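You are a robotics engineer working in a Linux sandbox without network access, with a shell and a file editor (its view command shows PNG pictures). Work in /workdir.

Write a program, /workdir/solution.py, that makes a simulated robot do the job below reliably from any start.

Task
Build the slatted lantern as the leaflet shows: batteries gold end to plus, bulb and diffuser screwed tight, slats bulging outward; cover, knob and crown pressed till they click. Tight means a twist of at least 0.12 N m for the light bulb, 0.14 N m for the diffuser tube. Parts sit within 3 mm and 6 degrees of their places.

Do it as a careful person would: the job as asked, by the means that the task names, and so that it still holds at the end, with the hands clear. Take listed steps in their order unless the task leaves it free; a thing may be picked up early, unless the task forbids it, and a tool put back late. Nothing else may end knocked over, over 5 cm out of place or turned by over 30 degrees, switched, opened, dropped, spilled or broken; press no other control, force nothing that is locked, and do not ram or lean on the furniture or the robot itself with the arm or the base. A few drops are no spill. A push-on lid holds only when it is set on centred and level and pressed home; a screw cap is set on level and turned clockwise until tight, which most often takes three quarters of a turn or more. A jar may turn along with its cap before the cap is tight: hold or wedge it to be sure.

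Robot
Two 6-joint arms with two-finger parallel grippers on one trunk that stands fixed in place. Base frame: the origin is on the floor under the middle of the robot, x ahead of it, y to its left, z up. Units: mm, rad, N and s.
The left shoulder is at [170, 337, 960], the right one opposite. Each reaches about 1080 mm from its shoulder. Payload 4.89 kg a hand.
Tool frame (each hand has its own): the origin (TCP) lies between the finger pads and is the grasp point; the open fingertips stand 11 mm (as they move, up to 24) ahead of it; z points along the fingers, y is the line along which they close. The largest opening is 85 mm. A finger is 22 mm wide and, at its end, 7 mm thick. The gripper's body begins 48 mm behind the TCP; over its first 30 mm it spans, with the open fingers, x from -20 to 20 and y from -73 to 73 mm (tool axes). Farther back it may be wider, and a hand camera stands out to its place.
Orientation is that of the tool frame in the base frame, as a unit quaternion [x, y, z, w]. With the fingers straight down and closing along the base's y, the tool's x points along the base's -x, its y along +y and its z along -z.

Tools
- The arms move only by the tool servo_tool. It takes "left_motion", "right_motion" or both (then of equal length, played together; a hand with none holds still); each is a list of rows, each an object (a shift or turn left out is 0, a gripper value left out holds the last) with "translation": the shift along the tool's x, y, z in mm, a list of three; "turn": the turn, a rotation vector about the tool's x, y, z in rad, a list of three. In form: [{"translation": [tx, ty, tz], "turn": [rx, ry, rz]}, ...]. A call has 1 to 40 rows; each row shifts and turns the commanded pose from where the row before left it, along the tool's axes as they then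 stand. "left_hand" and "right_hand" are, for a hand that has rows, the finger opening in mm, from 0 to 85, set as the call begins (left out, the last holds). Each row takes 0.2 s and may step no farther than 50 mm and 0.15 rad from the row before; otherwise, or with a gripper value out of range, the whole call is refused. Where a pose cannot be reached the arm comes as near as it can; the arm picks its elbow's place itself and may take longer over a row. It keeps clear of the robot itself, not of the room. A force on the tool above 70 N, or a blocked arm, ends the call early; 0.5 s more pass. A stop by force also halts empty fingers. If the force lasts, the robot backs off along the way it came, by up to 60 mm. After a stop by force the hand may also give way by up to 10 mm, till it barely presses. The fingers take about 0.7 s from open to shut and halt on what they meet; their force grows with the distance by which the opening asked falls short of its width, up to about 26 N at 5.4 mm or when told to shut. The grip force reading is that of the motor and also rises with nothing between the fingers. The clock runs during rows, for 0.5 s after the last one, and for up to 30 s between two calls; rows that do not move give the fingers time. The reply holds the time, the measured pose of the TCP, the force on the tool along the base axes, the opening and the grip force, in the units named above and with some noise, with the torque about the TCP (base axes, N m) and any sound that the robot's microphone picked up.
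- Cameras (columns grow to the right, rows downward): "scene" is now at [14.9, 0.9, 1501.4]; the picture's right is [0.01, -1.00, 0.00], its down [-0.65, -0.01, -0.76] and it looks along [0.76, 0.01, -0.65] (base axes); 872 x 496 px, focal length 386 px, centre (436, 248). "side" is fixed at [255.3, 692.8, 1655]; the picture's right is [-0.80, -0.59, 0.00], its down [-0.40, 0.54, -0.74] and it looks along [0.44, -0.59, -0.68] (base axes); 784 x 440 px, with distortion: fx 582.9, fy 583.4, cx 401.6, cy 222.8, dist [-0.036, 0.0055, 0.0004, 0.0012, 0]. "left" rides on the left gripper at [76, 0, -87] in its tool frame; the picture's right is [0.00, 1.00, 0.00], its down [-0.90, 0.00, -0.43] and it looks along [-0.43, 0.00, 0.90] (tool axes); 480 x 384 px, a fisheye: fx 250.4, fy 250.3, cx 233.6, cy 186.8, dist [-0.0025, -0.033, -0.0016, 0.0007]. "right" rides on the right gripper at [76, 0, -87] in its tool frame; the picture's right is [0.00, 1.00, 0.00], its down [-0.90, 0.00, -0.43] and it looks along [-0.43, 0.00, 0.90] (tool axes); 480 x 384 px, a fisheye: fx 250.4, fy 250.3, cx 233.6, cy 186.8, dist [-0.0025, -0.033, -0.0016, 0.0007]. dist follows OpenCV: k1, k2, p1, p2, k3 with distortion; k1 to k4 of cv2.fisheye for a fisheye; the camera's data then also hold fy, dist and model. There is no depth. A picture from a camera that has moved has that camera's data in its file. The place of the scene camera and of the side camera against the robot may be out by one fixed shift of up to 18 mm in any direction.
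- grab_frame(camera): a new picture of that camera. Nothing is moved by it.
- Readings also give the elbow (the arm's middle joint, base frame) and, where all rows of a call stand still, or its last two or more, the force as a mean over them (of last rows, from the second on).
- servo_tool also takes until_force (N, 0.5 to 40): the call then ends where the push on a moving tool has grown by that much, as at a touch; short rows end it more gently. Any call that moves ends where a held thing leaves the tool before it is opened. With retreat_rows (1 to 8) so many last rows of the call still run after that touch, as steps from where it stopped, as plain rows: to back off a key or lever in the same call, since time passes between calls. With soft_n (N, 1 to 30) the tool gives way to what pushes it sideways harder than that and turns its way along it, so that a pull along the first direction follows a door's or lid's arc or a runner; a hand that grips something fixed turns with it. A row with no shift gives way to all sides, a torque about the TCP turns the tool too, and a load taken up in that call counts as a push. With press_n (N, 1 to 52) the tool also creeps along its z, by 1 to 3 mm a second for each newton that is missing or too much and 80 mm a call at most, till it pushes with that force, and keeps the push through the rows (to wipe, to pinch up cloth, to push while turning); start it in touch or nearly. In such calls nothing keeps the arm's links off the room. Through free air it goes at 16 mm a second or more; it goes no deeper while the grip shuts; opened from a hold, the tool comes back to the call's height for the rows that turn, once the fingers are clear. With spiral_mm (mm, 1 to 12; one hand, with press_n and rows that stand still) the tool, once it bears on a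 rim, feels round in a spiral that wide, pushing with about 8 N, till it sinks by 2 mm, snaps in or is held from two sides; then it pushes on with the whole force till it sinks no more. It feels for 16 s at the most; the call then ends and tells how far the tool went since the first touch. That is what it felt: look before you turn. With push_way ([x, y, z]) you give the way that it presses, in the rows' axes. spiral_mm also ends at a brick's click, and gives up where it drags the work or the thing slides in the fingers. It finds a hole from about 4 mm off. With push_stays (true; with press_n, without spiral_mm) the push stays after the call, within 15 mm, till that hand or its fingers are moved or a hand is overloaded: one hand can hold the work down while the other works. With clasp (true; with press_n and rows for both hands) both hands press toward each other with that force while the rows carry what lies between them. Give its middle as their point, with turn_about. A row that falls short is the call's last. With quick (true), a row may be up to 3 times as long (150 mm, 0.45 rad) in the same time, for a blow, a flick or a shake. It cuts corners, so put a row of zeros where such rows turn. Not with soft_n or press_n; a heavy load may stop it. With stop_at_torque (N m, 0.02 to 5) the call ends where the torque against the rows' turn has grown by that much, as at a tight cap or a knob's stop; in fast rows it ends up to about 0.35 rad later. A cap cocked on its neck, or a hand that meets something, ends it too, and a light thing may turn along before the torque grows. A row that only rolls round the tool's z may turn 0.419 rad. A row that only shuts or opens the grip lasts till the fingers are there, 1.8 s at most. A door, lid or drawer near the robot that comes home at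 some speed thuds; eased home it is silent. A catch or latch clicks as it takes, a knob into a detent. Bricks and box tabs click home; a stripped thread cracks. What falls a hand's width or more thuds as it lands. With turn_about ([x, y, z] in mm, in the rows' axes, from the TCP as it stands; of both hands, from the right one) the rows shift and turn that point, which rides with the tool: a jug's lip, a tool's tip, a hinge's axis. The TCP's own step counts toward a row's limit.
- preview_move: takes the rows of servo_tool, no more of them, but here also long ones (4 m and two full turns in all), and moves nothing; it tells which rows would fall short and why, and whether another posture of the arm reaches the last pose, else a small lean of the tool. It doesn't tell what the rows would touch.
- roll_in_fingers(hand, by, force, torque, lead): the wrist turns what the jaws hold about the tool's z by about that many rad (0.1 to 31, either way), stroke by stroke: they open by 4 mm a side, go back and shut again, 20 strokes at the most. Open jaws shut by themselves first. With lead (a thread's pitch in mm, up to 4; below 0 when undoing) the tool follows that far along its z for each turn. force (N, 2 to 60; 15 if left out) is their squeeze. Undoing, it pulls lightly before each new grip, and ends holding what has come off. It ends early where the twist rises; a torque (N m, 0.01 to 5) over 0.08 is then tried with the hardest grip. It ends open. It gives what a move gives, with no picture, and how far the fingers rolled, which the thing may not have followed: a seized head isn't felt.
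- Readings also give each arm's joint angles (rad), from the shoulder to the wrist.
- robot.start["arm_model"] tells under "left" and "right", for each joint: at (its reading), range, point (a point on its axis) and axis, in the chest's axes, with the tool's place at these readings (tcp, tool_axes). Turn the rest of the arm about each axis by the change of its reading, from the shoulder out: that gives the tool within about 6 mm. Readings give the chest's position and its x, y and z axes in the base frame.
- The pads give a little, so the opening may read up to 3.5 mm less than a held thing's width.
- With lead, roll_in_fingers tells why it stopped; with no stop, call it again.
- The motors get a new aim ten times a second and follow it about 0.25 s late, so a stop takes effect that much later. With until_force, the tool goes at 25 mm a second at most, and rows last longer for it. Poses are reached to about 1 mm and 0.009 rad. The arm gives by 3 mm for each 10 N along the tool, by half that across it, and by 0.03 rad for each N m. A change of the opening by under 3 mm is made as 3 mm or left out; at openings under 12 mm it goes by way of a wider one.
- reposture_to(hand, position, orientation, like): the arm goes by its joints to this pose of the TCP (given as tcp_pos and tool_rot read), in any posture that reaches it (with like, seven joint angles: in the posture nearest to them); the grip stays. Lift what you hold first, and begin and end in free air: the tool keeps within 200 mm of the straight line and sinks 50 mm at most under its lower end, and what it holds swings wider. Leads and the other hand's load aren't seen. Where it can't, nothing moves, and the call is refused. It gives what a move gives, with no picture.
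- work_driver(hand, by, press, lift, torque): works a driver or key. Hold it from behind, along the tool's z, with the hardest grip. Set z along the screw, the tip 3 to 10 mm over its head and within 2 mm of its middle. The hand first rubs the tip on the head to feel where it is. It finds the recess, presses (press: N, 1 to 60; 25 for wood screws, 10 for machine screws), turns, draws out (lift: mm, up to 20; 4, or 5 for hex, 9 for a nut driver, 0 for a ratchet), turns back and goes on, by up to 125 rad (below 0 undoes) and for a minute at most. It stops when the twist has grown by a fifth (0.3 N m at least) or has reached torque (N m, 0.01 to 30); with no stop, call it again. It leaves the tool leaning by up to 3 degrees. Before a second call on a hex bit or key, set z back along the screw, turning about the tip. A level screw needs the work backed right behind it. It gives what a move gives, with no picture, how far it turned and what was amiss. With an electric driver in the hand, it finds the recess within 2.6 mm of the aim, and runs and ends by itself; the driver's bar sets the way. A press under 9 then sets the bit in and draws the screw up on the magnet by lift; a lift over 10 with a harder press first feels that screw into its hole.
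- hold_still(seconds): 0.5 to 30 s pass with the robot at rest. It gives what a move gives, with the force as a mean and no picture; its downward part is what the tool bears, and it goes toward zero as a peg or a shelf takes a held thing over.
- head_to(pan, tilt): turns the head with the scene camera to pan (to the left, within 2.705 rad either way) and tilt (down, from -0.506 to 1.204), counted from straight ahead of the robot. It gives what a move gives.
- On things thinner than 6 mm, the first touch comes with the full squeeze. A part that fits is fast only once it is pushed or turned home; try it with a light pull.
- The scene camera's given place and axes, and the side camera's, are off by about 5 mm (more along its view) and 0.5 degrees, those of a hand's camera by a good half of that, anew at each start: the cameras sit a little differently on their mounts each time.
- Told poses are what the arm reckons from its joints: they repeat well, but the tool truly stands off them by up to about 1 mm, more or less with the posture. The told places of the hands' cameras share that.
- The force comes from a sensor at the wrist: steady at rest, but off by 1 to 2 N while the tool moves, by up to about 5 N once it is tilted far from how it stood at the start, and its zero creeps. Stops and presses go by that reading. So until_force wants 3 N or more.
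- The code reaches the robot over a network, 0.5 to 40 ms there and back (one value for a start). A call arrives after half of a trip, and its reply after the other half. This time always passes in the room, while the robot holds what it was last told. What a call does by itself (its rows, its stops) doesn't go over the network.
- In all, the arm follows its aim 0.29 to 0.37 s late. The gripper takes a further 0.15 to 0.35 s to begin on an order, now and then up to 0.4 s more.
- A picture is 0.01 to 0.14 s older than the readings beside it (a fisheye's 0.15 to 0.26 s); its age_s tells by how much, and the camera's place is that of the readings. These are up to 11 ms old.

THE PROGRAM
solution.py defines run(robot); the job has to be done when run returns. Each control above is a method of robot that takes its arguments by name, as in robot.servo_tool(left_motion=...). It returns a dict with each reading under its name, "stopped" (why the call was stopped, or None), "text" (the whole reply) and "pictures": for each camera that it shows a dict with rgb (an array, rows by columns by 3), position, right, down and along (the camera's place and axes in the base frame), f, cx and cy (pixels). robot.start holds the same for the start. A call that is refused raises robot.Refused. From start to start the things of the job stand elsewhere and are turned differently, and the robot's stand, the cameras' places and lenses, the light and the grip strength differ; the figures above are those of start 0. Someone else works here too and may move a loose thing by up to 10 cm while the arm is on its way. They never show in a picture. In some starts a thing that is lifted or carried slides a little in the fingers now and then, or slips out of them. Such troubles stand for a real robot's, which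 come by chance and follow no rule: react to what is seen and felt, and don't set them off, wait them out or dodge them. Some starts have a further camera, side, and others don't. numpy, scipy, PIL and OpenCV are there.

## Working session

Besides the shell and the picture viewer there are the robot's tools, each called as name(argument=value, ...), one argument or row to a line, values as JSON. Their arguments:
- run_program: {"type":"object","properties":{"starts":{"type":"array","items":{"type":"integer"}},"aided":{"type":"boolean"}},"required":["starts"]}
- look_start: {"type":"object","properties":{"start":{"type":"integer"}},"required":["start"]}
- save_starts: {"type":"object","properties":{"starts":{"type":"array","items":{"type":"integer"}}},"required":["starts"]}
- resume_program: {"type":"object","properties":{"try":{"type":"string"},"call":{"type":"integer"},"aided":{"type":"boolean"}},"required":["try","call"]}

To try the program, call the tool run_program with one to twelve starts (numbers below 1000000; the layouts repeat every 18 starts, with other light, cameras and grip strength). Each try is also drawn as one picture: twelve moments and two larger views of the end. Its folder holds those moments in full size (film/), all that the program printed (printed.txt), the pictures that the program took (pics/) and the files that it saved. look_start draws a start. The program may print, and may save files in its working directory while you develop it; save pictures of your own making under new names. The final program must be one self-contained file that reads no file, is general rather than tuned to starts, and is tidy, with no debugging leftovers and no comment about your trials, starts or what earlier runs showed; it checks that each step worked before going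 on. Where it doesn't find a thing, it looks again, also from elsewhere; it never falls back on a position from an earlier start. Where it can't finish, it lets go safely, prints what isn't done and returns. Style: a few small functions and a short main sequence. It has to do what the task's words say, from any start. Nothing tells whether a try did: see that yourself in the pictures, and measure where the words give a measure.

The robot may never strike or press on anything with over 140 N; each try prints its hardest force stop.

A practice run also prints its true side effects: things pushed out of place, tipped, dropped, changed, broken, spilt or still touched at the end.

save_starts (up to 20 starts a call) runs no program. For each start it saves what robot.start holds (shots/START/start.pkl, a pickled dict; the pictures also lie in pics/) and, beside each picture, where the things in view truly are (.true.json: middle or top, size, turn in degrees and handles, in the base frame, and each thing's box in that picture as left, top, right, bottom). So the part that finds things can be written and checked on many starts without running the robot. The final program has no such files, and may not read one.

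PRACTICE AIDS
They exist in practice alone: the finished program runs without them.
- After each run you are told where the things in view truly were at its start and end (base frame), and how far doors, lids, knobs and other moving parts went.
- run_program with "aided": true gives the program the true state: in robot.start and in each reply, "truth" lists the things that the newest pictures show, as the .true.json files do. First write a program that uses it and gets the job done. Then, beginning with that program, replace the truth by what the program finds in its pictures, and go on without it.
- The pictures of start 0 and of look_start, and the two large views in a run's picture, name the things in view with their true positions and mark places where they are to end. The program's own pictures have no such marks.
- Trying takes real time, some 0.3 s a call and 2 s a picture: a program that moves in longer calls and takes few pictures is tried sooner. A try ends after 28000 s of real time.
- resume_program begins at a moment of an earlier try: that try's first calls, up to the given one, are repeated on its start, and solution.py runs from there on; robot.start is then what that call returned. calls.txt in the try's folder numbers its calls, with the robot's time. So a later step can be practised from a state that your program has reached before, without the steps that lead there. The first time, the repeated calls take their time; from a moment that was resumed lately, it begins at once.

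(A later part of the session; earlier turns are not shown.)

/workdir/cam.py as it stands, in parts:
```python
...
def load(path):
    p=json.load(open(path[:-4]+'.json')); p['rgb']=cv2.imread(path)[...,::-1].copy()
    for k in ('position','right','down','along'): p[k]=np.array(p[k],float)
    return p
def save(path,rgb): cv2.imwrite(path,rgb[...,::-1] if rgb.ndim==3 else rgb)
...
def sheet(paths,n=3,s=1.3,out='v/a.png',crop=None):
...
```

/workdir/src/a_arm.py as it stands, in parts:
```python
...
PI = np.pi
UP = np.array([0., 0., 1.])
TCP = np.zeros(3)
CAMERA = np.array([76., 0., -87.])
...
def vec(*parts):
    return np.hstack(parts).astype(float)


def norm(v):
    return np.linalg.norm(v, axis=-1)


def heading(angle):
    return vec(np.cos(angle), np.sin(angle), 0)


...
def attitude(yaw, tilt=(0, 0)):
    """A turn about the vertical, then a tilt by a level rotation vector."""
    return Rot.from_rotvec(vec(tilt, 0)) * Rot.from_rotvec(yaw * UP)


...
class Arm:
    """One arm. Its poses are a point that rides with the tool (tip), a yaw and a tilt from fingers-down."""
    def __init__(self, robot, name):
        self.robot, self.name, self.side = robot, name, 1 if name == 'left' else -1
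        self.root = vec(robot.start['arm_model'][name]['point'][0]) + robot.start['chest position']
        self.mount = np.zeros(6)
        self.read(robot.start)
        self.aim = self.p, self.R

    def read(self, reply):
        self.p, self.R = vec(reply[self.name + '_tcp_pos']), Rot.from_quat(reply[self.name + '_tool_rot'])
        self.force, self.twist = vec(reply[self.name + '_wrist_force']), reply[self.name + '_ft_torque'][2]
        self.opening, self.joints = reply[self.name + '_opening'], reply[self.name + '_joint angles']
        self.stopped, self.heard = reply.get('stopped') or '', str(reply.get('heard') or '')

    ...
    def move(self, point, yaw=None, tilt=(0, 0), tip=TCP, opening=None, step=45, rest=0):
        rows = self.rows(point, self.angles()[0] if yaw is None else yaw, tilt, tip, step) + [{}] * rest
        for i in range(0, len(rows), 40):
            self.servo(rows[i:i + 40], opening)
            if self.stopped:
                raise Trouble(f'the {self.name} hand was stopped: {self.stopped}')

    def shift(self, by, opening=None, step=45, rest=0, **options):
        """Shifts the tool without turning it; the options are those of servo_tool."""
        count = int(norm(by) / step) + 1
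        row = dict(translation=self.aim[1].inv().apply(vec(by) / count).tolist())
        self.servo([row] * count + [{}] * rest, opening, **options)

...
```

```bash
cd /workdir; head -30 runs/011_start1/printed.txt | cut -c1-260; python3 -c "
from cam import *
import glob
fs=sorted(glob.glob('runs/011_start1/pics/*_left.png'),key=lambda f:int(f.split('/')[-1].split('_')[0]))[-6:]+sorted(glob.glob('runs/011_start1/pics/*_right.png'),key=lambda f:int(f.split('/')[-1].split('_')[0]))[-6:]
sheet(fs,4,1,'v/a.png')
"
```

```text
r rolled [759.1 -44.8 911. ] -0.49 F [ 0.3  0.5 -0.3] Tz -0.03 w 69.5 the twist at the wrist rose to the torque asked fo 
   truth [('lant', [731.0, -44.0, 773.0], -93.0, 0), ('diff', [759.0, -45.0, 840.0], 10.0, 0)]
n 472 mad 0.386 {'x': 758.98, 'y': -45.06, 'a': -0.0485, 'zd': 779.34}
n 442 mad 0.269 {'x': 759.0, 'y': -44.78, 'a': -0.0715, 'm0': 4.24, 'm1': 9.51, 'm3': 0.0297, 'm4': -0.0102, 'm5': 0.0183}
 scan -2.8: z775.9 F-0.3,5.0 | -1.8: z775.3 F0.2,3.3 | -0.9: z773.0 F1.1,1.1 | 1.1: z773.6 F-0.9,2.4 | 2.8: z775.9 F-0.4,5.7 | 2.7: z776.1 F-0.6,5.4
 scan -2.2: z776.3 F0.2,5.7 | -2.4: z776.1 F0.1,5.0 | -0.9: z776.1 F0.6,5.5 | 1.0: z773.1 F-0.4,0.8 | 2.1: z772.3 F-1.4,0.2 | 2.6: z773.9 F-1.3,1.6
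l slat 0 foot 760.0 [810.3 -48.5 889. ] -3.21 F [0.1 1.4 3.8] Tz 0.06 w 4.8  
l   more foot 759.9 [810.1 -49.  888.9] -3.21 F [-0.1  2.1 10.8] Tz 0.08 w 4.8  
l slat 8 foot 760.0 [772.2 -95.6 889. ] 1.81 F [0.8 0.3 2.9] Tz 0.06 w 4.8  
l   more foot 759.9 [771.9 -95.4 888.9] 1.81 F [ 0.5  0.6 11. ] Tz 0.06 w 4.8  
l slat 2 foot 759.8 [777.7   3.3 888.8] -1.96 F [-1.   0.2  3. ] Tz 0.04 w 4.8  
l   more foot 759.7 [777.8   3.1 888.7] -1.96 F [-2.3  0.8 11.5] Tz 0.07 w 4.8  
 scan -2.7: z776.5 F1.0,7.6 | -2.0: z776.4 F0.4,6.7 | -1.4: z776.4 F0.8,7.6 | 1.3: z773.9 F-0.3,1.7 | 2.2: z772.2 F-1.2,0.0 | 2.9: z772.8 F-0.9,0.4
 scan -2.6: z776.5 F-1.4,8.2 | -2.0: z776.5 F-0.6,6.5 | -0.7: z775.6 F0.7,4.8 | 0.8: z773.2 F0.8,0.8 | 2.0: z774.2 F-1.0,3.0 | 2.1: z772.3 F-0.9,0.7
l slat 6 foot 760.4 [715.2 -72.1 889.4] 0.56 F [ 0.3 -0.4  1.5] Tz 0.06 w 4.8 stopped in row 12 (left hand): the force on the to 
l slat 4 foot 778.2 [719.3 -10.9 907.2] -0.7 F [-0.3  0.4  0.4] Tz 0.03 w 4.8 stopped in row 5 (left hand): the force on the too 
l slat 9 foot 759.7 [799.3 -78.  888.7] 2.44 F [0.2 0.8 2.8] Tz 0.07 w 4.8  
l slat 7 foot 765.4 [739.5 -93.2 894.4] 1.18 F [0.3 0.6 1.3] Tz 0.05 w 4.8 stopped in row 5 (left hand): the force on the too 
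l slat 1 foot 760.0 [803.6 -16.9 889. ] -2.58 F [-0.7  2.2  3.8] Tz 0.06 w 4.8  
l slat 3 foot 775.3 [747.3   4.8 904.3] -1.33 F [-0.1  0.4  1.1] Tz 0.03 w 4.8 stopped in row 6 (left hand): the force on the too 
l slat 5 foot 759.9 [707.5 -40.6 888.9] -0.07 F [-0.9 -1.   4.5] Tz 0.05 w 4.8  
   truth [('lant', [731.0, -44.0, 773.0], -93.0, 0), ('pale', [710.0, -5.0, 831.0], 141.0, 0), ('dark', [696.0, -40.0, 832.0], 177.0, 2), ('pale', [706.0, -79.0, 831.0], -148.0, 0), ('dark', [742.0, 16.0, 831.0], 105.0, 0), ('pale', [781.0, 14.0, 831.0], 69.0,
r crown [ 797.  -383.1  786.3] 0.0 F [ 0.   1.1 -0.1] Tz 0.0 w 29.6  
r touch [759.2 -45.  943.9] -0.0 F [ 1.8  0.1 -0.5] Tz 0.0 w 29.6 stopped in row 14 (right hand): the force on the t 
   truth [('pale', [710.0, -5.0, 831.0], 141.0, 0), ('dark', [696.0, -40.0, 832.0], 177.0, 2), ('pale', [706.0, -79.0, 831.0], -148.0, 0), ('dark', [742.0, 16.0, 831.0], 105.0, 0), ('pale', [781.0, 14.0, 831.0], 69.0, 0), ('dark', [811.0, -11.0, 831.0], 33.0, 
r press [760.7 -44.7 939.8] -0.0 F [ 2.6 -0.5 18.4] Tz 0.01 w 29.6  
   truth [('pale', [710.0, -5.0, 831.0], 141.0, 0), ('dark', [696.0, -40.0, 832.0], 177.0, 2), ('pale', [706.0, -79.0, 831.0], -148.0, 0), ('dark', [742.0, 16.0, 831.0], 105.0, 0), ('pale', [781.0, 14.0, 831.0], 69.0, 0), ('dark', [811.0, -11.0, 831.0], 33.0, 
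   truth [('pale', [710.0, -5.0, 831.0], 141.0, 0), ('dark', [696.0, -40.0, 832.0], 177.0, 2), ('pale', [706.0, -79.0, 831.0], -148.0, 0), ('dark', [742.0, 16.0, 831.0], 105.0, 0), ('pale', [781.0, 14.0, 831.0], 69.0, 0), ('dark', [811.0, -11.0, 831.0], 33.0, 
```

View /workdir/v/a.png

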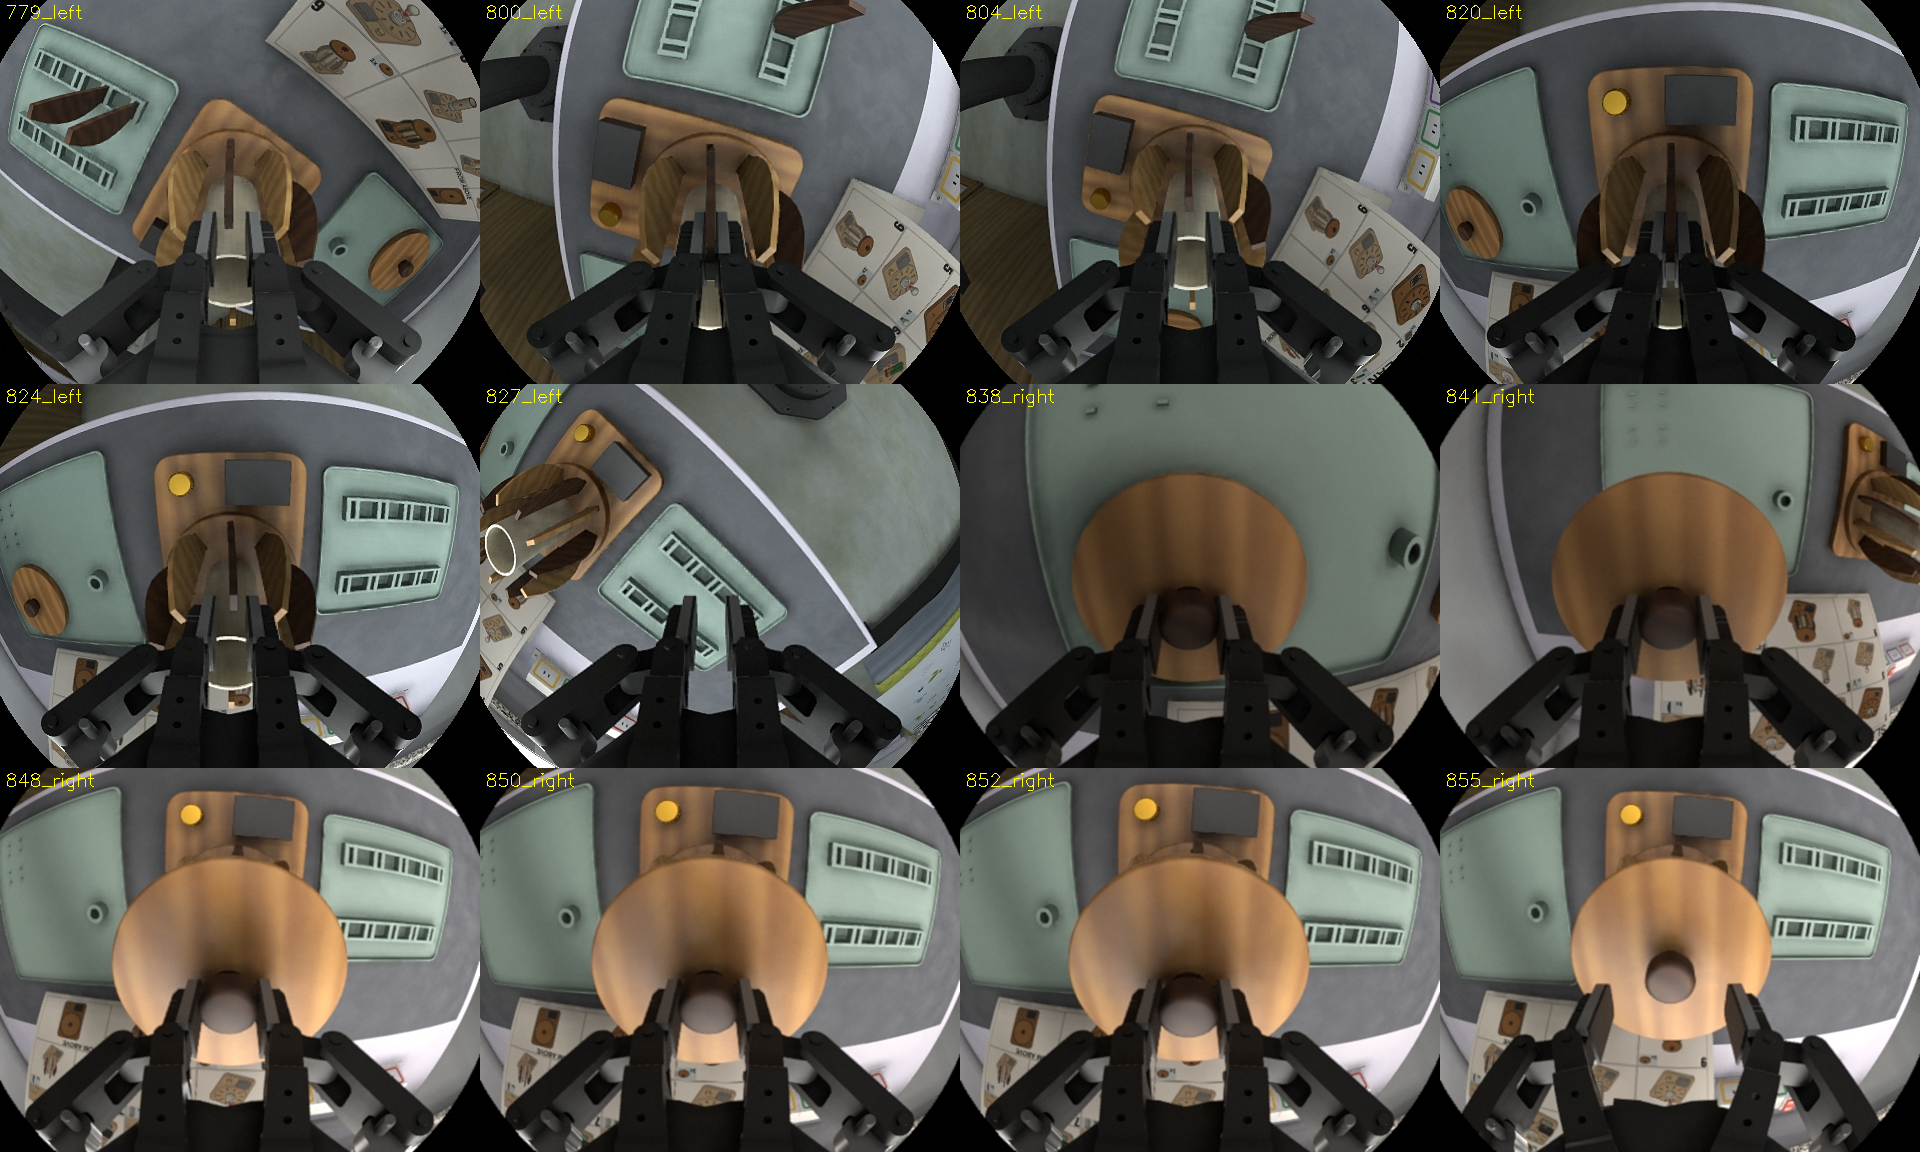

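```bash
cd /workdir
cat > run.py <<'E'
import pickle
def run(robot):
    R=Arm(robot,'right'); L=Arm(robot,'left'); log=[]; T={}
    def note(r):
        for t in r.get('truth',[]):
            k=[k for k in T if k[0]==t['name'] and norm(vec(k[1])-t['centre'])<12]
            T[k[0] if k else (t['name'],tuple(t['centre']))]=t
    def shot(A,tag):
        r=robot.grab_frame(camera=A.name); note(r); log.append(dict(tag=tag,arm=A.name,pic=r['pictures'][A.name],p=A.p,q=A.R.as_quat(),w=A.opening))
    g=lambda n:[t for t in T.values() if n in t['name']]
    note(robot.start)
    for A in (L,R):
        s=A.side
        R.move(vec(450,-450,1100),0) if A is L else None
        for x,y in ((600,430),(560,250),(600,70)):
            A.move(vec(x,s*y,1170),0,(0,-.25),CAMERA,rest=3); shot(A,'over')
        b=g('base')[0]; a=np.radians(b['yaw']+90); ax=vec(b['centre'][:2],0)+30*heading(a)
        for yaw,dx,z,tilt in ((0,-40,990,(0,0)),(-1.4,-10,930,(0,0)),(0,-60,930,(0,-.5)),(1.4,-10,930,(0,0)),(1.4,-10,1010,(.3,0))):
            A.move(ax+vec(dx,0,z),yaw,tilt,rest=3); shot(A,'base')
        if A is L:
            S=sorted([t['centre'] for t in g('slat')])
            for c in (S[0],S[-1]):
                A.move(vec(c[0]+11,c[1]-70,1000),0,opening=20,rest=3); shot(A,'slat')
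                A.move(vec(c[0]+11,c[1],930),0,rest=3); shot(A,'slat'); A.shift(70*UP)
            A.move(vec(450,450,1100),0)
        else:
            k=vec(g('knob')[0]['centre'][:2],0); cv=g('cover')[0]
            for n,o,z in (('knob',(0,0),1010),('ring',(63,0),1010),('bulb',(131,0),1010),('tube',(205,-4),1060),('crown',(166,-154),1010),('battery',(25,-184),1010),('cover',vec(cv['centre'][:2])-k[:2],1010)):
                A.move(k+vec(o,z),0,tip=CAMERA,rest=3); shot(A,n)
    pickle.dump((log,list(T.values())),open('survey.pkl','wb'))
E
cat src/a_arm.py run.py > solution.py
```

```text
(no output)
```

run_program(
  starts=[3,5,13,2],
  aided=true,
)

```text
start 3: the program crashed; ended at 69 s after 50 calls; force stops 0; side effects: none; picture: runs/012_start3/film.png
truly, at the start (base frame, mm): lantern base middle [891.0, 52.0, 773.0], turned -93.0 degrees; pale slat middle [923.0, 373.0, 816.0], turned 178.0 degrees; dark slat middle [918.0, 244.0, 816.0], turned 178.0 degrees; pale slat middle [922.0, 332.0, 816.0], turned 178.0 degrees; dark slat middle [916.0, 200.0, 816.0], turned 178.0 degrees; pale slat middle [920.0, 288.0, 816.0], turned 178.0 degrees; dark slat middle [824.0, 378.0, 816.0], turned 178.0 degrees; pale slat middle [820.0, 290.0, 816.0], turned 178.0 degrees; dark slat middle [822.0, 336.0, 816.0], turned 178.0 degrees; pale slat middle [816.0, 204.0, 816.0], turned 178.0 degrees; dark slat middle [818.0, 246.0, 816.0], turned 178.0 degrees; reflector ring middle [843.0, -130.0, 750.0], turned -90.0 degrees; lantern battery middle [829.0, -314.0, 751.0], turned -90.0 degrees; lantern battery middle [779.0, -314.0, 751.0], turned -90.0 degrees; battery cover middle [830.0, -205.0, 754.0], turned 87.0 degrees; dimmer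 knob middle [780.0, -130.0, 752.0], turned -90.0 degrees
truly, at the end (base frame, mm): lantern base middle [891.0, 52.0, 773.0], turned -93.0 degrees; pale slat middle [923.0, 373.0, 816.0], turned 178.0 degrees; dark slat middle [918.0, 244.0, 816.0], turned 178.0 degrees; pale slat middle [922.0, 332.0, 816.0], turned 178.0 degrees; dark slat middle [916.0, 200.0, 816.0], turned 178.0 degrees; pale slat middle [920.0, 288.0, 816.0], turned 178.0 degrees; dark slat middle [824.0, 378.0, 816.0], turned 178.0 degrees; pale slat middle [820.0, 290.0, 816.0], turned 178.0 degrees; dark slat middle [822.0, 336.0, 816.0], turned 178.0 degrees; pale slat middle [816.0, 204.0, 816.0], turned 178.0 degrees; dark slat middle [818.0, 246.0, 816.0], turned 178.0 degrees; reflector ring middle [843.0, -130.0, 750.0], turned -90.0 degrees; lantern battery middle [829.0, -314.0, 751.0], turned -90.0 degrees; lantern battery middle [779.0, -314.0, 751.0], turned -90.0 degrees; battery cover middle [830.0, -205.0, 754.0], turned 87.0 degrees; dimmer knob middle [780.0, -130.0, 752.0], turned -90.0 degrees
Traceback (most recent call last):
  File "solution.py", line 175, in run
    A.move(k+vec(o,z),0,tip=CAMERA,rest=3); shot(A,n)
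    ~~~~~~^^^^^^^^^^^^^^^^^^^^^^^^^^^^^^^^
  File "solution.py", line 120, in move
    rows = self.rows(point, self.angles()[0] if yaw is None else yaw, tilt, tip, step) + [{}] * rest
           ~~~~~~~~~^^^^^^^^^^^^^^^^^^^^^^^^^^^^^^^^^^^^^^^^^^^^^^^^^^^^^^^^^^^^^^^^^^
  File "solution.py", line 111, in rows
    S = attitude(s[3], self.leaning(s[:3], s[3], s[4:], tip)) * DOWN
                       ~~~~~~~~~~~~^^^^^^^^^^^^^^^^^^^^^^^^^
  File "solution.py", line 91, in leaning
    raise Trouble(f'{np.round(point)} is out of the {self.name} arm\'s reach')
<run_path>.Trouble: [ 966. -133. 1048.] is out of the right arm's reach

start 5: the program ran to its end; ended at 76 s after 58 calls; force stops 0; side effects: none; picture: runs/012_start5/film.png
truly, at the start (base frame, mm): lantern base middle [784.0, -6.0, 773.0], turned 90.0 degrees; pale slat middle [836.0, 327.0, 816.0], turned -175.0 degrees; dark slat middle [848.0, 198.0, 816.0], turned -175.0 degrees; pale slat middle [840.0, 286.0, 816.0], turned -175.0 degrees; dark slat middle [852.0, 155.0, 816.0], turned -175.0 degrees; pale slat middle [844.0, 242.0, 816.0], turned -175.0 degrees; dark slat middle [737.0, 318.0, 816.0], turned -175.0 degrees; pale slat middle [744.0, 231.0, 816.0], turned -175.0 degrees; dark slat middle [740.0, 277.0, 816.0], turned -175.0 degrees; pale slat middle [752.0, 146.0, 816.0], turned -175.0 degrees; dark slat middle [748.0, 187.0, 816.0], turned -175.0 degrees; reflector ring middle [793.0, -180.0, 750.0], turned -90.0 degrees; lantern battery middle [779.0, -364.0, 751.0], turned -90.0 degrees; lantern battery middle [729.0, -364.0, 751.0], turned -90.0 degrees; battery cover middle [735.0, -268.0, 754.0], turned -90.0 degrees; dimmer knob middle [730.0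, -180.0, 752.0], turned -90.0 degrees
truly, at the end (base frame, mm): lantern base middle [784.0, -6.0, 773.0], turned 90.0 degrees; pale slat middle [836.0, 327.0, 816.0], turned -175.0 degrees; dark slat middle [848.0, 198.0, 816.0], turned -175.0 degrees; pale slat middle [840.0, 286.0, 816.0], turned -175.0 degrees; dark slat middle [852.0, 155.0, 816.0], turned -175.0 degrees; pale slat middle [844.0, 242.0, 816.0], turned -175.0 degrees; dark slat middle [737.0, 318.0, 816.0], turned -175.0 degrees; pale slat middle [744.0, 231.0, 816.0], turned -175.0 degrees; dark slat middle [740.0, 277.0, 816.0], turned -175.0 degrees; pale slat middle [752.0, 146.0, 816.0], turned -175.0 degrees; dark slat middle [748.0, 187.0, 816.0], turned -175.0 degrees; reflector ring middle [793.0, -180.0, 750.0], turned -90.0 degrees; lantern battery middle [779.0, -364.0, 751.0], turned -90.0 degrees; lantern battery middle [729.0, -364.0, 751.0], turned -90.0 degrees; battery cover middle [735.0, -268.0, 754.0], turned -90.0 degrees; dimmer knob middle [730.0, -180.0, 752.0], turned -90.0 degrees

start 13: the program crashed; ended at 68 s after 50 calls; force stops 0; side effects: none; picture: runs/012_start13/film.png
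truly, at the start (base frame, mm): lantern base middle [898.0, -36.0, 773.0], turned -91.0 degrees; pale slat middle [896.0, 300.0, 816.0], turned -173.0 degrees; dark slat middle [911.0, 172.0, 816.0], turned -173.0 degrees; pale slat middle [901.0, 259.0, 816.0], turned -173.0 degrees; dark slat middle [917.0, 128.0, 816.0], turned -173.0 degrees; pale slat middle [906.0, 216.0, 816.0], turned -173.0 degrees; dark slat middle [796.0, 288.0, 816.0], turned -173.0 degrees; pale slat middle [807.0, 201.0, 816.0], turned -173.0 degrees; dark slat middle [801.0, 247.0, 816.0], turned -173.0 degrees; pale slat middle [817.0, 116.0, 816.0], turned -173.0 degrees; dark slat middle [812.0, 157.0, 816.0], turned -173.0 degrees; reflector ring middle [845.0, -224.0, 750.0], turned -90.0 degrees; lantern battery middle [830.0, -408.0, 751.0], turned -90.0 degrees; lantern battery middle [780.0, -408.0, 751.0], turned -90.0 degrees; battery cover middle [787.0, -311.0, 754.0], turned -90.0 degrees; dimmer knob middle [782.0, -223.0, 752.0], turned -90.0 degrees
truly, at the end (base frame, mm): lantern base middle [898.0, -36.0, 773.0], turned -91.0 degrees; pale slat middle [896.0, 300.0, 816.0], turned -173.0 degrees; dark slat middle [911.0, 172.0, 816.0], turned -173.0 degrees; pale slat middle [901.0, 259.0, 816.0], turned -173.0 degrees; dark slat middle [917.0, 128.0, 816.0], turned -173.0 degrees; pale slat middle [906.0, 216.0, 816.0], turned -173.0 degrees; dark slat middle [796.0, 288.0, 816.0], turned -173.0 degrees; pale slat middle [807.0, 201.0, 816.0], turned -173.0 degrees; dark slat middle [801.0, 247.0, 816.0], turned -173.0 degrees; pale slat middle [817.0, 116.0, 816.0], turned -173.0 degrees; dark slat middle [812.0, 157.0, 816.0], turned -173.0 degrees;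 reflector ring middle [845.0, -224.0, 750.0], turned -90.0 degrees; lantern battery middle [830.0, -408.0, 751.0], turned -90.0 degrees; lantern battery middle [780.0, -408.0, 751.0], turned -90.0 degrees; battery cover middle [787.0, -311.0, 754.0], turned -90.0 degrees; dimmer knob middle [782.0, -223.0, 752.0], turned -90.0 degrees
Traceback (most recent call last):
  File "solution.py", line 175, in run
    A.move(k+vec(o,z),0,tip=CAMERA,rest=3); shot(A,n)
    ~~~~~~^^^^^^^^^^^^^^^^^^^^^^^^^^^^^^^^
  File "solution.py", line 120, in move
    rows = self.rows(point, self.angles()[0] if yaw is None else yaw, tilt, tip, step) + [{}] * rest
           ~~~~~~~~~^^^^^^^^^^^^^^^^^^^^^^^^^^^^^^^^^^^^^^^^^^^^^^^^^^^^^^^^^^^^^^^^^^
  File "solution.py", line 111, in rows
    S = attitude(s[3], self.leaning(s[:3], s[3], s[4:], tip)) * DOWN
                       ~~~~~~~~~~~~^^^^^^^^^^^^^^^^^^^^^^^^^
  File "solution.py", line 91, in leaning
    raise Trouble(f'{np.round(point)} is out of the {self.name} arm\'s reach')
<run_path>.Trouble: [ 987. -227. 1060.] is out of the right arm's reach

start 2: the program ran to its end; ended at 74 s after 58 calls; force stops 0; side effects: none; picture: runs/012_start2/film.png
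truly, at the start (base frame, mm): lantern base middle [746.0, -5.0, 773.0], turned -87.0 degrees; pale slat middle [771.0, 317.0, 816.0], turned 175.0 degrees; dark slat middle [759.0, 188.0, 816.0], turned 175.0 degrees; pale slat middle [767.0, 276.0, 816.0], turned 175.0 degrees; dark slat middle [755.0, 144.0, 816.0], turned 175.0 degrees; pale slat middle [763.0, 232.0, 816.0], turned 175.0 degrees; dark slat middle [672.0, 326.0, 816.0], turned 175.0 degrees; pale slat middle [664.0, 238.0, 816.0], turned 175.0 degrees; dark slat middle [668.0, 285.0, 816.0], turned 175.0 degrees; pale slat middle [656.0, 153.0, 816.0], turned 175.0 degrees; dark slat middle [660.0, 195.0, 816.0], turned 175.0 degrees; reflector ring middle [693.0, -180.0, 750.0], turned -90.0 degrees; lantern battery middle [679.0, -364.0, 751.0], turned -90.0 degrees; lantern battery middle [629.0, -364.0, 751.0], turned -90.0 degrees; battery cover middle [624.0, -246.0, 754.0], turned -88.0 degrees; dimmer knob middle [630.0, -180.0, 752.0], turned -90.0 degrees
truly, at the end (base frame, mm): lantern base middle [746.0, -5.0, 773.0], turned -87.0 degrees; pale slat middle [771.0, 317.0, 816.0], turned 175.0 degrees; dark slat middle [759.0, 188.0, 816.0], turned 175.0 degrees; pale slat middle [767.0, 276.0, 816.0], turned 175.0 degrees; dark slat middle [755.0, 144.0, 816.0], turned 175.0 degrees; pale slat middle [763.0, 232.0, 816.0], turned 175.0 degrees; dark slat middle [672.0, 326.0, 816.0], turned 175.0 degrees; pale slat middle [664.0, 238.0, 816.0], turned 175.0 degrees; dark slat middle [668.0, 285.0, 816.0], turned 175.0 degrees; pale slat middle [656.0, 153.0, 816.0], turned 175.0 degrees; dark slat middle [660.0, 195.0, 816.0], turned 175.0 degrees; reflector ring middle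 [693.0, -180.0, 750.0], turned -90.0 degrees; lantern battery middle [679.0, -364.0, 751.0], turned -90.0 degrees; lantern battery middle [629.0, -364.0, 751.0], turned -90.0 degrees; battery cover middle [624.0, -246.0, 754.0], turned -88.0 degrees; dimmer knob middle [630.0, -180.0, 752.0], turned -90.0 degrees
```

```bash
cd /workdir; ls runs runs/012*
```

```text
runs:
002_start0
003_start1
004_start1
005_start1
006_start1
007_start1
008_start1
009_start1
010_start1
011_start1
012_start13
012_start2
012_start3
012_start5

runs/012_start13:
calls.txt
film
film.png
pics
printed.txt
solution.py

runs/012_start2:
calls.txt
film
film.png
pics
printed.txt
solution.py
survey.pkl

runs/012_start3:
calls.txt
film
film.png
pics
printed.txt
solution.py

runs/012_start5:
calls.txt
film
film.png
pics
printed.txt
solution.py
survey.pkl
```

```bash
cd /workdir && python3 -c "
from cam import *
import glob
fs=sorted(glob.glob('runs/012_start5/pics/*.png'))
fs=[f for f in fs if not f.split('/')[-1].startswith('000')]
print(len(fs))
sheet([fs[i] for i in (0,1,2,8,9,11,12,13,14,15,16,17,18,19,20,21,22,23,25,26)],5,.83,'v/a.png')
"
```

```text
27
```

View /workdir/v/a.png

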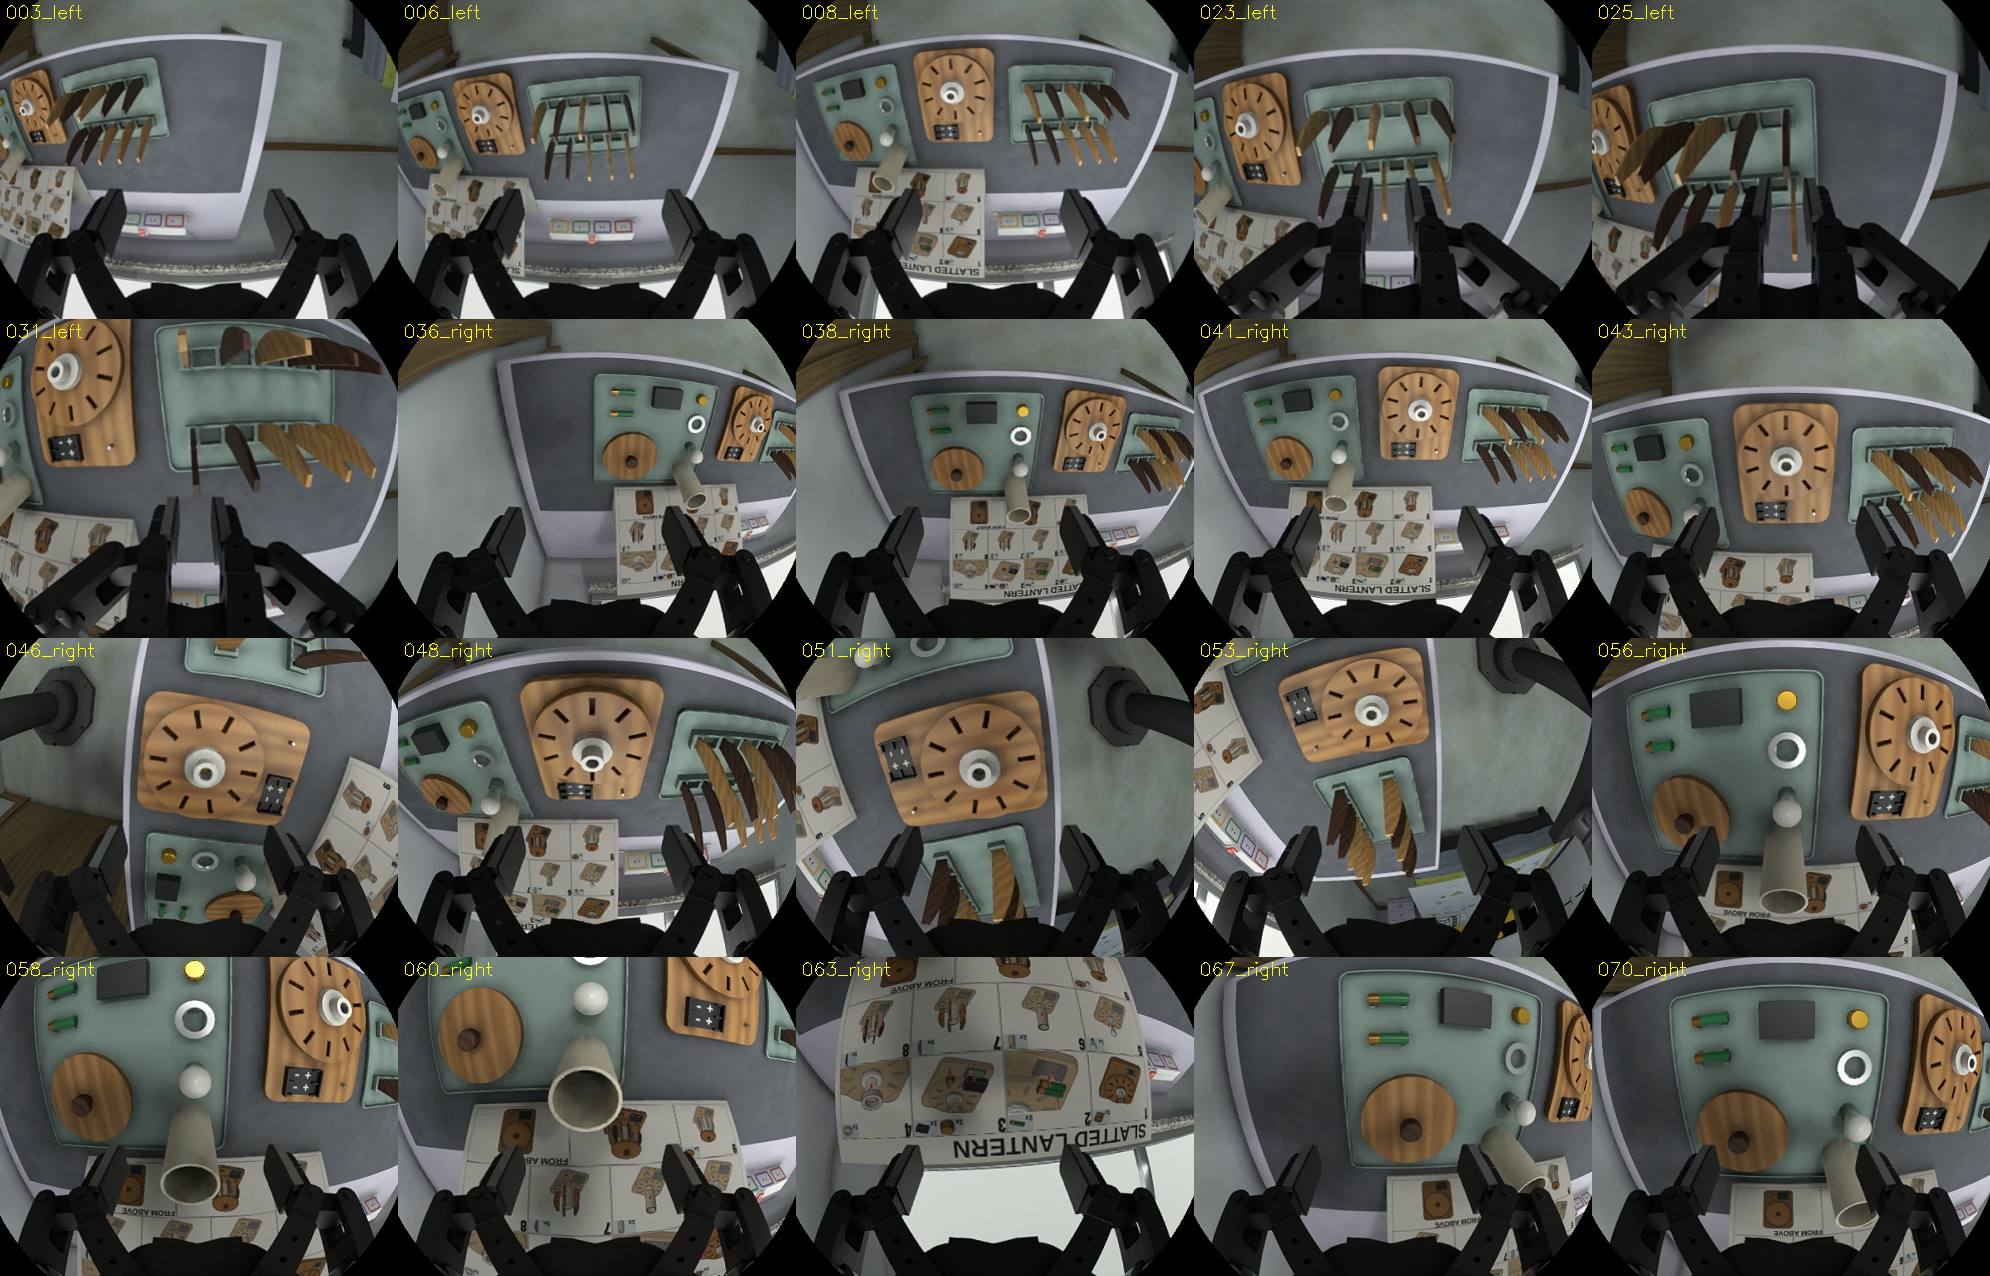

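```bash
cd /workdir && cat > src/b_see.py <<'E'


# ---------------------------------------------------------------- the shapes
# A shape is a list of convex bodies, each given by its corners. A place is (x, y, z, yaw), and may go on with a tilt.

def circle(radius, *heights, at=(0, 0)):
    return np.array([radius * heading(a) + vec(at, z) for z in heights for a in np.arange(48) * PI / 24])


def block(length, width, *heights, at=(0, 0)):
    return np.array([vec(at, z) + (i * length / 2, j * width / 2, 0) for z in heights for i in (-1, 1) for j in (-1, 1)])


def ball(radius, height):
    return np.vstack([circle(radius * np.cos(a), height + radius * np.sin(a)) for a in np.linspace(-1.5, 1.5, 25)])


def turn_of(place):
    return attitude(place[3], place[4:] if len(place) > 4 else (0, 0))


def placed(points, place):
    return turn_of(place).apply(points) + place[:3]


def slat_body():
    heights = np.linspace(0, 143, 27)
    widths = np.interp(heights, [0, 16, 30, 45, 62, 80, 100, 120, 143], [20, 20, 26, 29.7, 31.3, 30, 26, 19.5, 10])
    return np.array([(x, y, z) for z, w in zip(heights, widths) for x in (5, 5 - w) for y in (-2.5, 2.5)])


SLOT_ANGLES = np.arange(10) * PI / 5
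HOLDER, SHAFT = (-108.85, 28), (-108.85, -50.3)
SLOTS = [placed(block(20.8, 5.7, 36, at=(56.85, 0)), vec(TCP, a)) for a in SLOT_ANGLES]
PLATE = np.vstack([circle(18, 19.6, at=(u, v)) for u in (-124.5, 64.5) for v in (-64.5, 64.5)])
SHAPES = dict(
    battery=[circle(7, -24, 24)[:, [2, 0, 1]] + 7 * UP],
    knob=[circle(11.1, 17), circle(12.5, 0, 15.5)],
    cover=[block(65, 46, 20), block(65, 46, 0, 20)],
    ring=[circle(23.75, 13), circle(15, 13)],
    bulb=[ball(17.4, 51.7)],
    tube=[circle(28.1, 130), circle(25.5, 130), circle(28.1, 0, 130)],
    crown=[circle(68.6, 13.8), circle(15, 23, 37)],
    slat=[block(10, 5, 143), slat_body()],
    base=SLOTS + [circle(7, 66), PLATE])


# ---------------------------------------------------------------- the pictures

class View:
    """A picture of a hand camera, with the error of its mount taken out."""

    def __init__(self, picture, mount, p, R, opening):
        self.picture, self.rgb = picture, picture['rgb'].astype(np.float32)
        self.told = Rot.from_matrix(np.transpose([picture[k] for k in ('right', 'down', 'along')]))
        self.remount(mount)
        rows, columns = np.indices(self.rgb.shape[:2])
        self.clear = (np.hypot(columns - picture['cx'], rows - picture['cy']) < .95 * picture['f']).astype(np.uint8)
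        self.clear[:3] = self.clear[-3:] = self.clear[:, :3] = self.clear[:, -3:] = 0
        for body in hand_bodies(opening):
            self.hide(R.apply(body) + p)

    def remount(self, mount):
        self.eye = self.picture['position'] + self.told.apply(mount[:3])
        self.axes = (self.told * Rot.from_rotvec(mount[3:])).as_matrix()

    def project(self, points):
        x, y, z = np.moveaxis((points - self.eye) @ self.axes, -1, 0)
        lens, r = self.picture, np.hypot(x, y) + 1e-9
        angle = np.minimum(np.arctan2(r, z), 1.3)
        scale = angle * np.polyval([*lens['dist'][::-1], 1], angle ** 2) / r
        return np.stack([lens['cx'] + lens['f'] * x * scale, lens['cy'] + lens['fy'] * y * scale], -1)

    def hide(self, body):
        """Marks what a convex body covers as not to be used."""
        points, _ = self.outline(body, np.zeros(4))
        corners = np.round(self.project(points)).astype(np.int32)
        cv2.fillPoly(self.clear, [corners], 0)
        cv2.polylines(self.clear, [corners], True, 0, 5)

    def sample(self, image, pixels):
        u, v = np.moveaxis(pixels.reshape(-1, pixels.shape[-2], 2).astype(np.float32), -1, 0)
        return cv2.remap(image, u, v, cv2.INTER_LINEAR).reshape(pixels.shape[:-1] + image.shape[2:])

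    def outline(self, body, place):
        """Points of a convex body that lie on its outline, a few pixels apart, and the outline's way there."""
        seen = (placed(body, place) - self.eye) @ self.axes
        flat = seen[:, :2] / np.maximum(seen[:, 2:], 5)
        ring = cv2.convexHull(flat.astype(np.float32), returnPoints=False).ravel()
        ring = np.append(ring, ring[0])
        run = vec(0, np.cumsum(norm(np.diff(flat[ring], axis=0)) + 1e-9))
        count = int(np.clip(run[-1] * self.picture['f'] / 2.5, 12, 120))
        steps = (np.arange(count) + .5) / count * run[-1]
        k = np.searchsorted(run, steps) - 1
        way = body[ring[k + 1]] - body[ring[k]]
        return body[ring[k]] + way * ((steps - run[k]) / np.diff(run)[k])[:, None], way / norm(way)[:, None]

    def edges(self, shape, place, width):
        """For the shape's outline points in clear view: the points, the nearest edges, their normals and strengths."""
        points, ways = map(np.vstack, zip(*[self.outline(body, place) for body in shape]))
        pixels = self.project(placed(points, place))
        along = self.project(placed(points + .3 * ways, place)) - pixels
        along /= norm(along)[:, None] + 1e-9
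        normals = along[:, ::-1] * [1, -1]
        steps = np.arange(-width - 1, width + 1.01, .25)
        line = pixels[:, None] + steps[:, None] * normals[:, None]
        colours = sum(self.sample(self.rgb, line + k * along[:, None]) for k in (-.8, 0, .8)) / 3
        slope, steps = norm(colours[:, 4:] - colours[:, :-4]) / 3 ** .5, steps[2:-2]
        peak = (slope[:, 2:-2] >= slope[:, :-4]) & (slope[:, 2:-2] >= slope[:, 4:])
        best = (peak * slope[:, 2:-2] * np.exp(-(steps[2:-2] / width) ** 2)).argmax(1) + 2
        a, b, c = (slope[np.arange(len(best)), best + k] for k in (-2, 0, 2))
        offset = steps[best] + np.clip(.25 * (a - c) / (a - 2 * b + c - 1e-6), -.5, .5)
        strength = b * (b >= np.maximum(a, c))
        clear = self.sample(self.clear, pixels[None])[0] > 0
        return points[clear], (pixels + offset[:, None] * normals)[clear], normals[clear], strength[clear]


def hand_bodies(opening):
    """The fingers, their links and the gripper's body in the tool frame."""
    bodies = [block(60, 90, -50, -68)]
    for side in (-1, 1):
        bodies.append(block(23, 9, -20, 25 - opening ** 2 / 600, at=(0, side * (opening / 2 + 4))))
        bodies.append(np.vstack([block(30, 26, -6 - opening / 8, at=(0, side * (opening / 2 + 12))),
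                                 block(36, 70, -50, -65, at=(0, side * 40))]))
    return bodies


def misses(view, place, edges):
    points, pixels, normals, strength = edges
    return ((view.project(placed(points, place)) - pixels) * normals).sum(1) * np.minimum(strength / 12, 1)


def agreement(views, shape, place):
    """The share of the shape's outline that the views bear out."""
    hits = []
    for view in views:
        points, pixels, normals, strength = view.edges(shape, place, 2)
        hits += list((norm(view.project(placed(points, place)) - pixels) < 1) & (strength > 4))
    return sum(hits) / (len(hits) + 8)


def fit(views, shape, place, free=(0, 1, 3), widths=(5, 3, 1.5, 1.5), mount=None):
    """Moves the shape until its outline lies on the views' edges; a mount that is given is fitted too, in place."""
    start, free = vec(place, np.zeros(6) if mount is None else mount), list(free)
    scales = vec(10, 10, 3, [.2] * (len(place) - 3), 3, 3, 5, .006, .006, .006)
    free += [] if mount is None else range(len(place), len(start))
    state = start.copy()

    def residuals(values):
        state[free] = start[free] + values * scales[free]
        for view in views if mount is not None else ():
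            view.remount(state[-6:])
        return vec(*[misses(view, state[:-6], e) for view, e in zip(views, edges)], .3 * values)

    values = np.zeros(len(free))
    for width in widths:
        edges = [view.edges(shape, state[:-6], width) for view in views]
        values = least_squares(residuals, values, loss='cauchy', f_scale=width / 4, ftol=1e-4).x
        residuals(values)
    if mount is not None:
        mount[:] = state[-6:]
    return state[:-6]


def grid(box, z, step):
    x, y = np.meshgrid(np.arange(box[0], box[1], step), np.arange(box[2], box[3], step), indexing='ij')
    return np.stack([x, y, np.full(x.shape, z)], -1)


def edge_field(view, points):
    """How strong the edges are on a level grid and which way they run, as a complex number with the angle doubled."""
    pixels = view.project(points)
    image = cv2.GaussianBlur(view.sample(view.rgb, pixels), (0, 0), .7)
    slope = np.gradient(image, axis=0) + 1j * np.gradient(image, axis=1)
    field = (slope ** 2).mean(2)
    clear = view.sample(view.clear, pixels) > 0
    return field / (abs(field) + 9) * clear, clear


def peaks(score, count, radius):
    score, found = score.copy(), []
    for _ in range(count):
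        i, j = np.unravel_index(score.argmax(), score.shape)
        found.append((i, j))
        score[max(i - radius, 0):i + radius + 1, max(j - radius, 0):j + radius + 1] = -9
    return found


def search(views, outlines, box, z, yaws=(0,), count=4, step=1.5):
    """The places in the box at which level outlines, all of one height, match the views best."""
    points = grid(box, z + outlines[0][0, 2], step)
    fields, clears = zip(*[edge_field(view, points) for view in views])
    field = sum(fields) / (sum(clears) + .5)
    field = cv2.GaussianBlur(np.dstack([field.real, field.imag]).astype(np.float32), (0, 0), .8)
    half = int(max(norm(o[:, :2]).max() for o in outlines) / step) + 2
    field = cv2.copyMakeBorder(field, half, half, half, half, cv2.BORDER_CONSTANT)
    scores = []
    for yaw in yaws:
        pattern = np.zeros((2 * half + 1, 2 * half + 1), complex)
        for outline in outlines:
            ring = cv2.convexHull(placed(outline, vec(TCP, yaw))[:, :2].astype(np.float32))[:, 0] @ [1, 1j] / step
            for a, b in zip(ring, np.roll(ring, 1)):
                line = np.linspace(a, b, int(abs(b - a)) + 1, endpoint=False) + half * (1 + 1j) + .5 + .5j
                pattern[line.real.astype(int), line.imag.astype(int)] = -((b - a) / abs(b - a)) ** 2
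        pattern = np.dstack([pattern.real, pattern.imag]).astype(np.float32) / np.count_nonzero(pattern)
        scores.append(cv2.matchTemplate(field, pattern, cv2.TM_CCORR))
    best, which = np.max(scores, 0), np.argmax(scores, 0)
    return [(best[at], vec(points[at][:2], z, yaws[which[at]])) for at in peaks(best, count, int(15 / step))]
E
cat > off.py <<'E'
import pickle,time,glob,json,sys
exec(open('/workdir/src/a_arm.py').read()); exec(open('/workdir/src/b_see.py').read())
from cam import grid as tile, save
def mk(e,m=np.zeros(6)): return View(e['pic'],m,e['p'],Rot.from_quat(e['q']),e['w'])
def overlay(v,items,s=2,crop=None,mask=True):
    im=v.picture['rgb'].copy()
    if mask: im[v.clear==0]=im[v.clear==0]*.7+[40,0,40]
    im=cv2.resize(im,None,fx=s,fy=s,interpolation=cv2.INTER_CUBIC)
    for shape,place in items:
        for b in shape:
            for u in v.project(placed(v.outline(b,place)[0],place)): cv2.circle(im,tuple(np.round((u+.5)*s-.5).astype(int)),0 if s<3 else 1,(255,0,0),-1)
    if crop is not None:
        c=(v.project(crop[0])*s).astype(int); r=int(crop[1]*s); im=cv2.copyMakeBorder(im,3*r,3*r,3*r,3*r,0)[max(c[1]+2*r,0):c[1]+4*r,max(c[0]+2*r,0):c[0]+4*r]
    return im
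np.set_printoptions(precision=3,suppress=True,linewidth=170)
E
cat > t2.py <<'E'
from off import *
ims=[]
for s in (5,2):
    log,T=pickle.load(open(f'runs/012_start{s}/survey.pkl','rb'))
    b=[t for t in T if 'base' in t['name']][0]; a=np.radians(b['yaw']+90); print('true',vec(b['centre'][:2],0)+30*heading(a),a)
    for arm in ('left','right'):
        ov=[mk(e) for e in log if e['arm']==arm and e['tag']=='over']
        t=time.time(); c=search(ov,SLOTS,(500,1050,-250,250),740,np.arange(9)*PI/45,3); print([(round(float(x),2),p) for x,p in c],time.time()-t)
        p=c[0][1]; sc=[agreement(ov,[PLATE],p+[0,0,0,k]) for k in SLOT_ANGLES]; print(np.round(sc,2)); p[3]+=SLOT_ANGLES[np.argmax(sc)]
        vs=[mk(e) for e in log if e['arm']==arm and e['tag']=='base']; m=np.zeros(6); t=time.time()
        p=fit(vs,SLOTS,p,(0,1,3),(8,5))
        p=fit(vs+ov,SHAPES['base'][:11],p,(0,1,2,3),(6,4,2,1.5,1.5),m); print(arm,p,m,agreement(vs,SHAPES['base'],p),time.time()-t)
        if s==5: ims+=[overlay(vs[i],[(SHAPES['base'],p)]) for i in (1,2)]
save('v/a.png',tile(ims,2))
E
python3 t2.py
```

```text
true [754.  -6.   0.] 3.141592653589793Traceback (most recent call last):
  File "/workdir/t2.py", line 8, in <module>
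    t=time.time(); c=search(ov,SLOTS,(500,1050,-250,250),740,np.arange(9)*PI/45,3); print([(round(float(x),2),p) for x,p in c],time.time()-t)
                     ~~~~~~^^^^^^^^^^^^^^^^^^^^^^^^^^^^^^^^^^^^^^^^^^^^^^^^^^^^^^^
  File "<string>", line 206, in search
cv2.error: OpenCV(4.12.0) /io/opencv/modules/imgproc/src/templmatch.cpp:1168: error: (-215:Assertion failed) (depth == CV_8U || depth == CV_32F) && type == _templ.type() && _img.dims() <= 2 in function 'matchTemplate'
```

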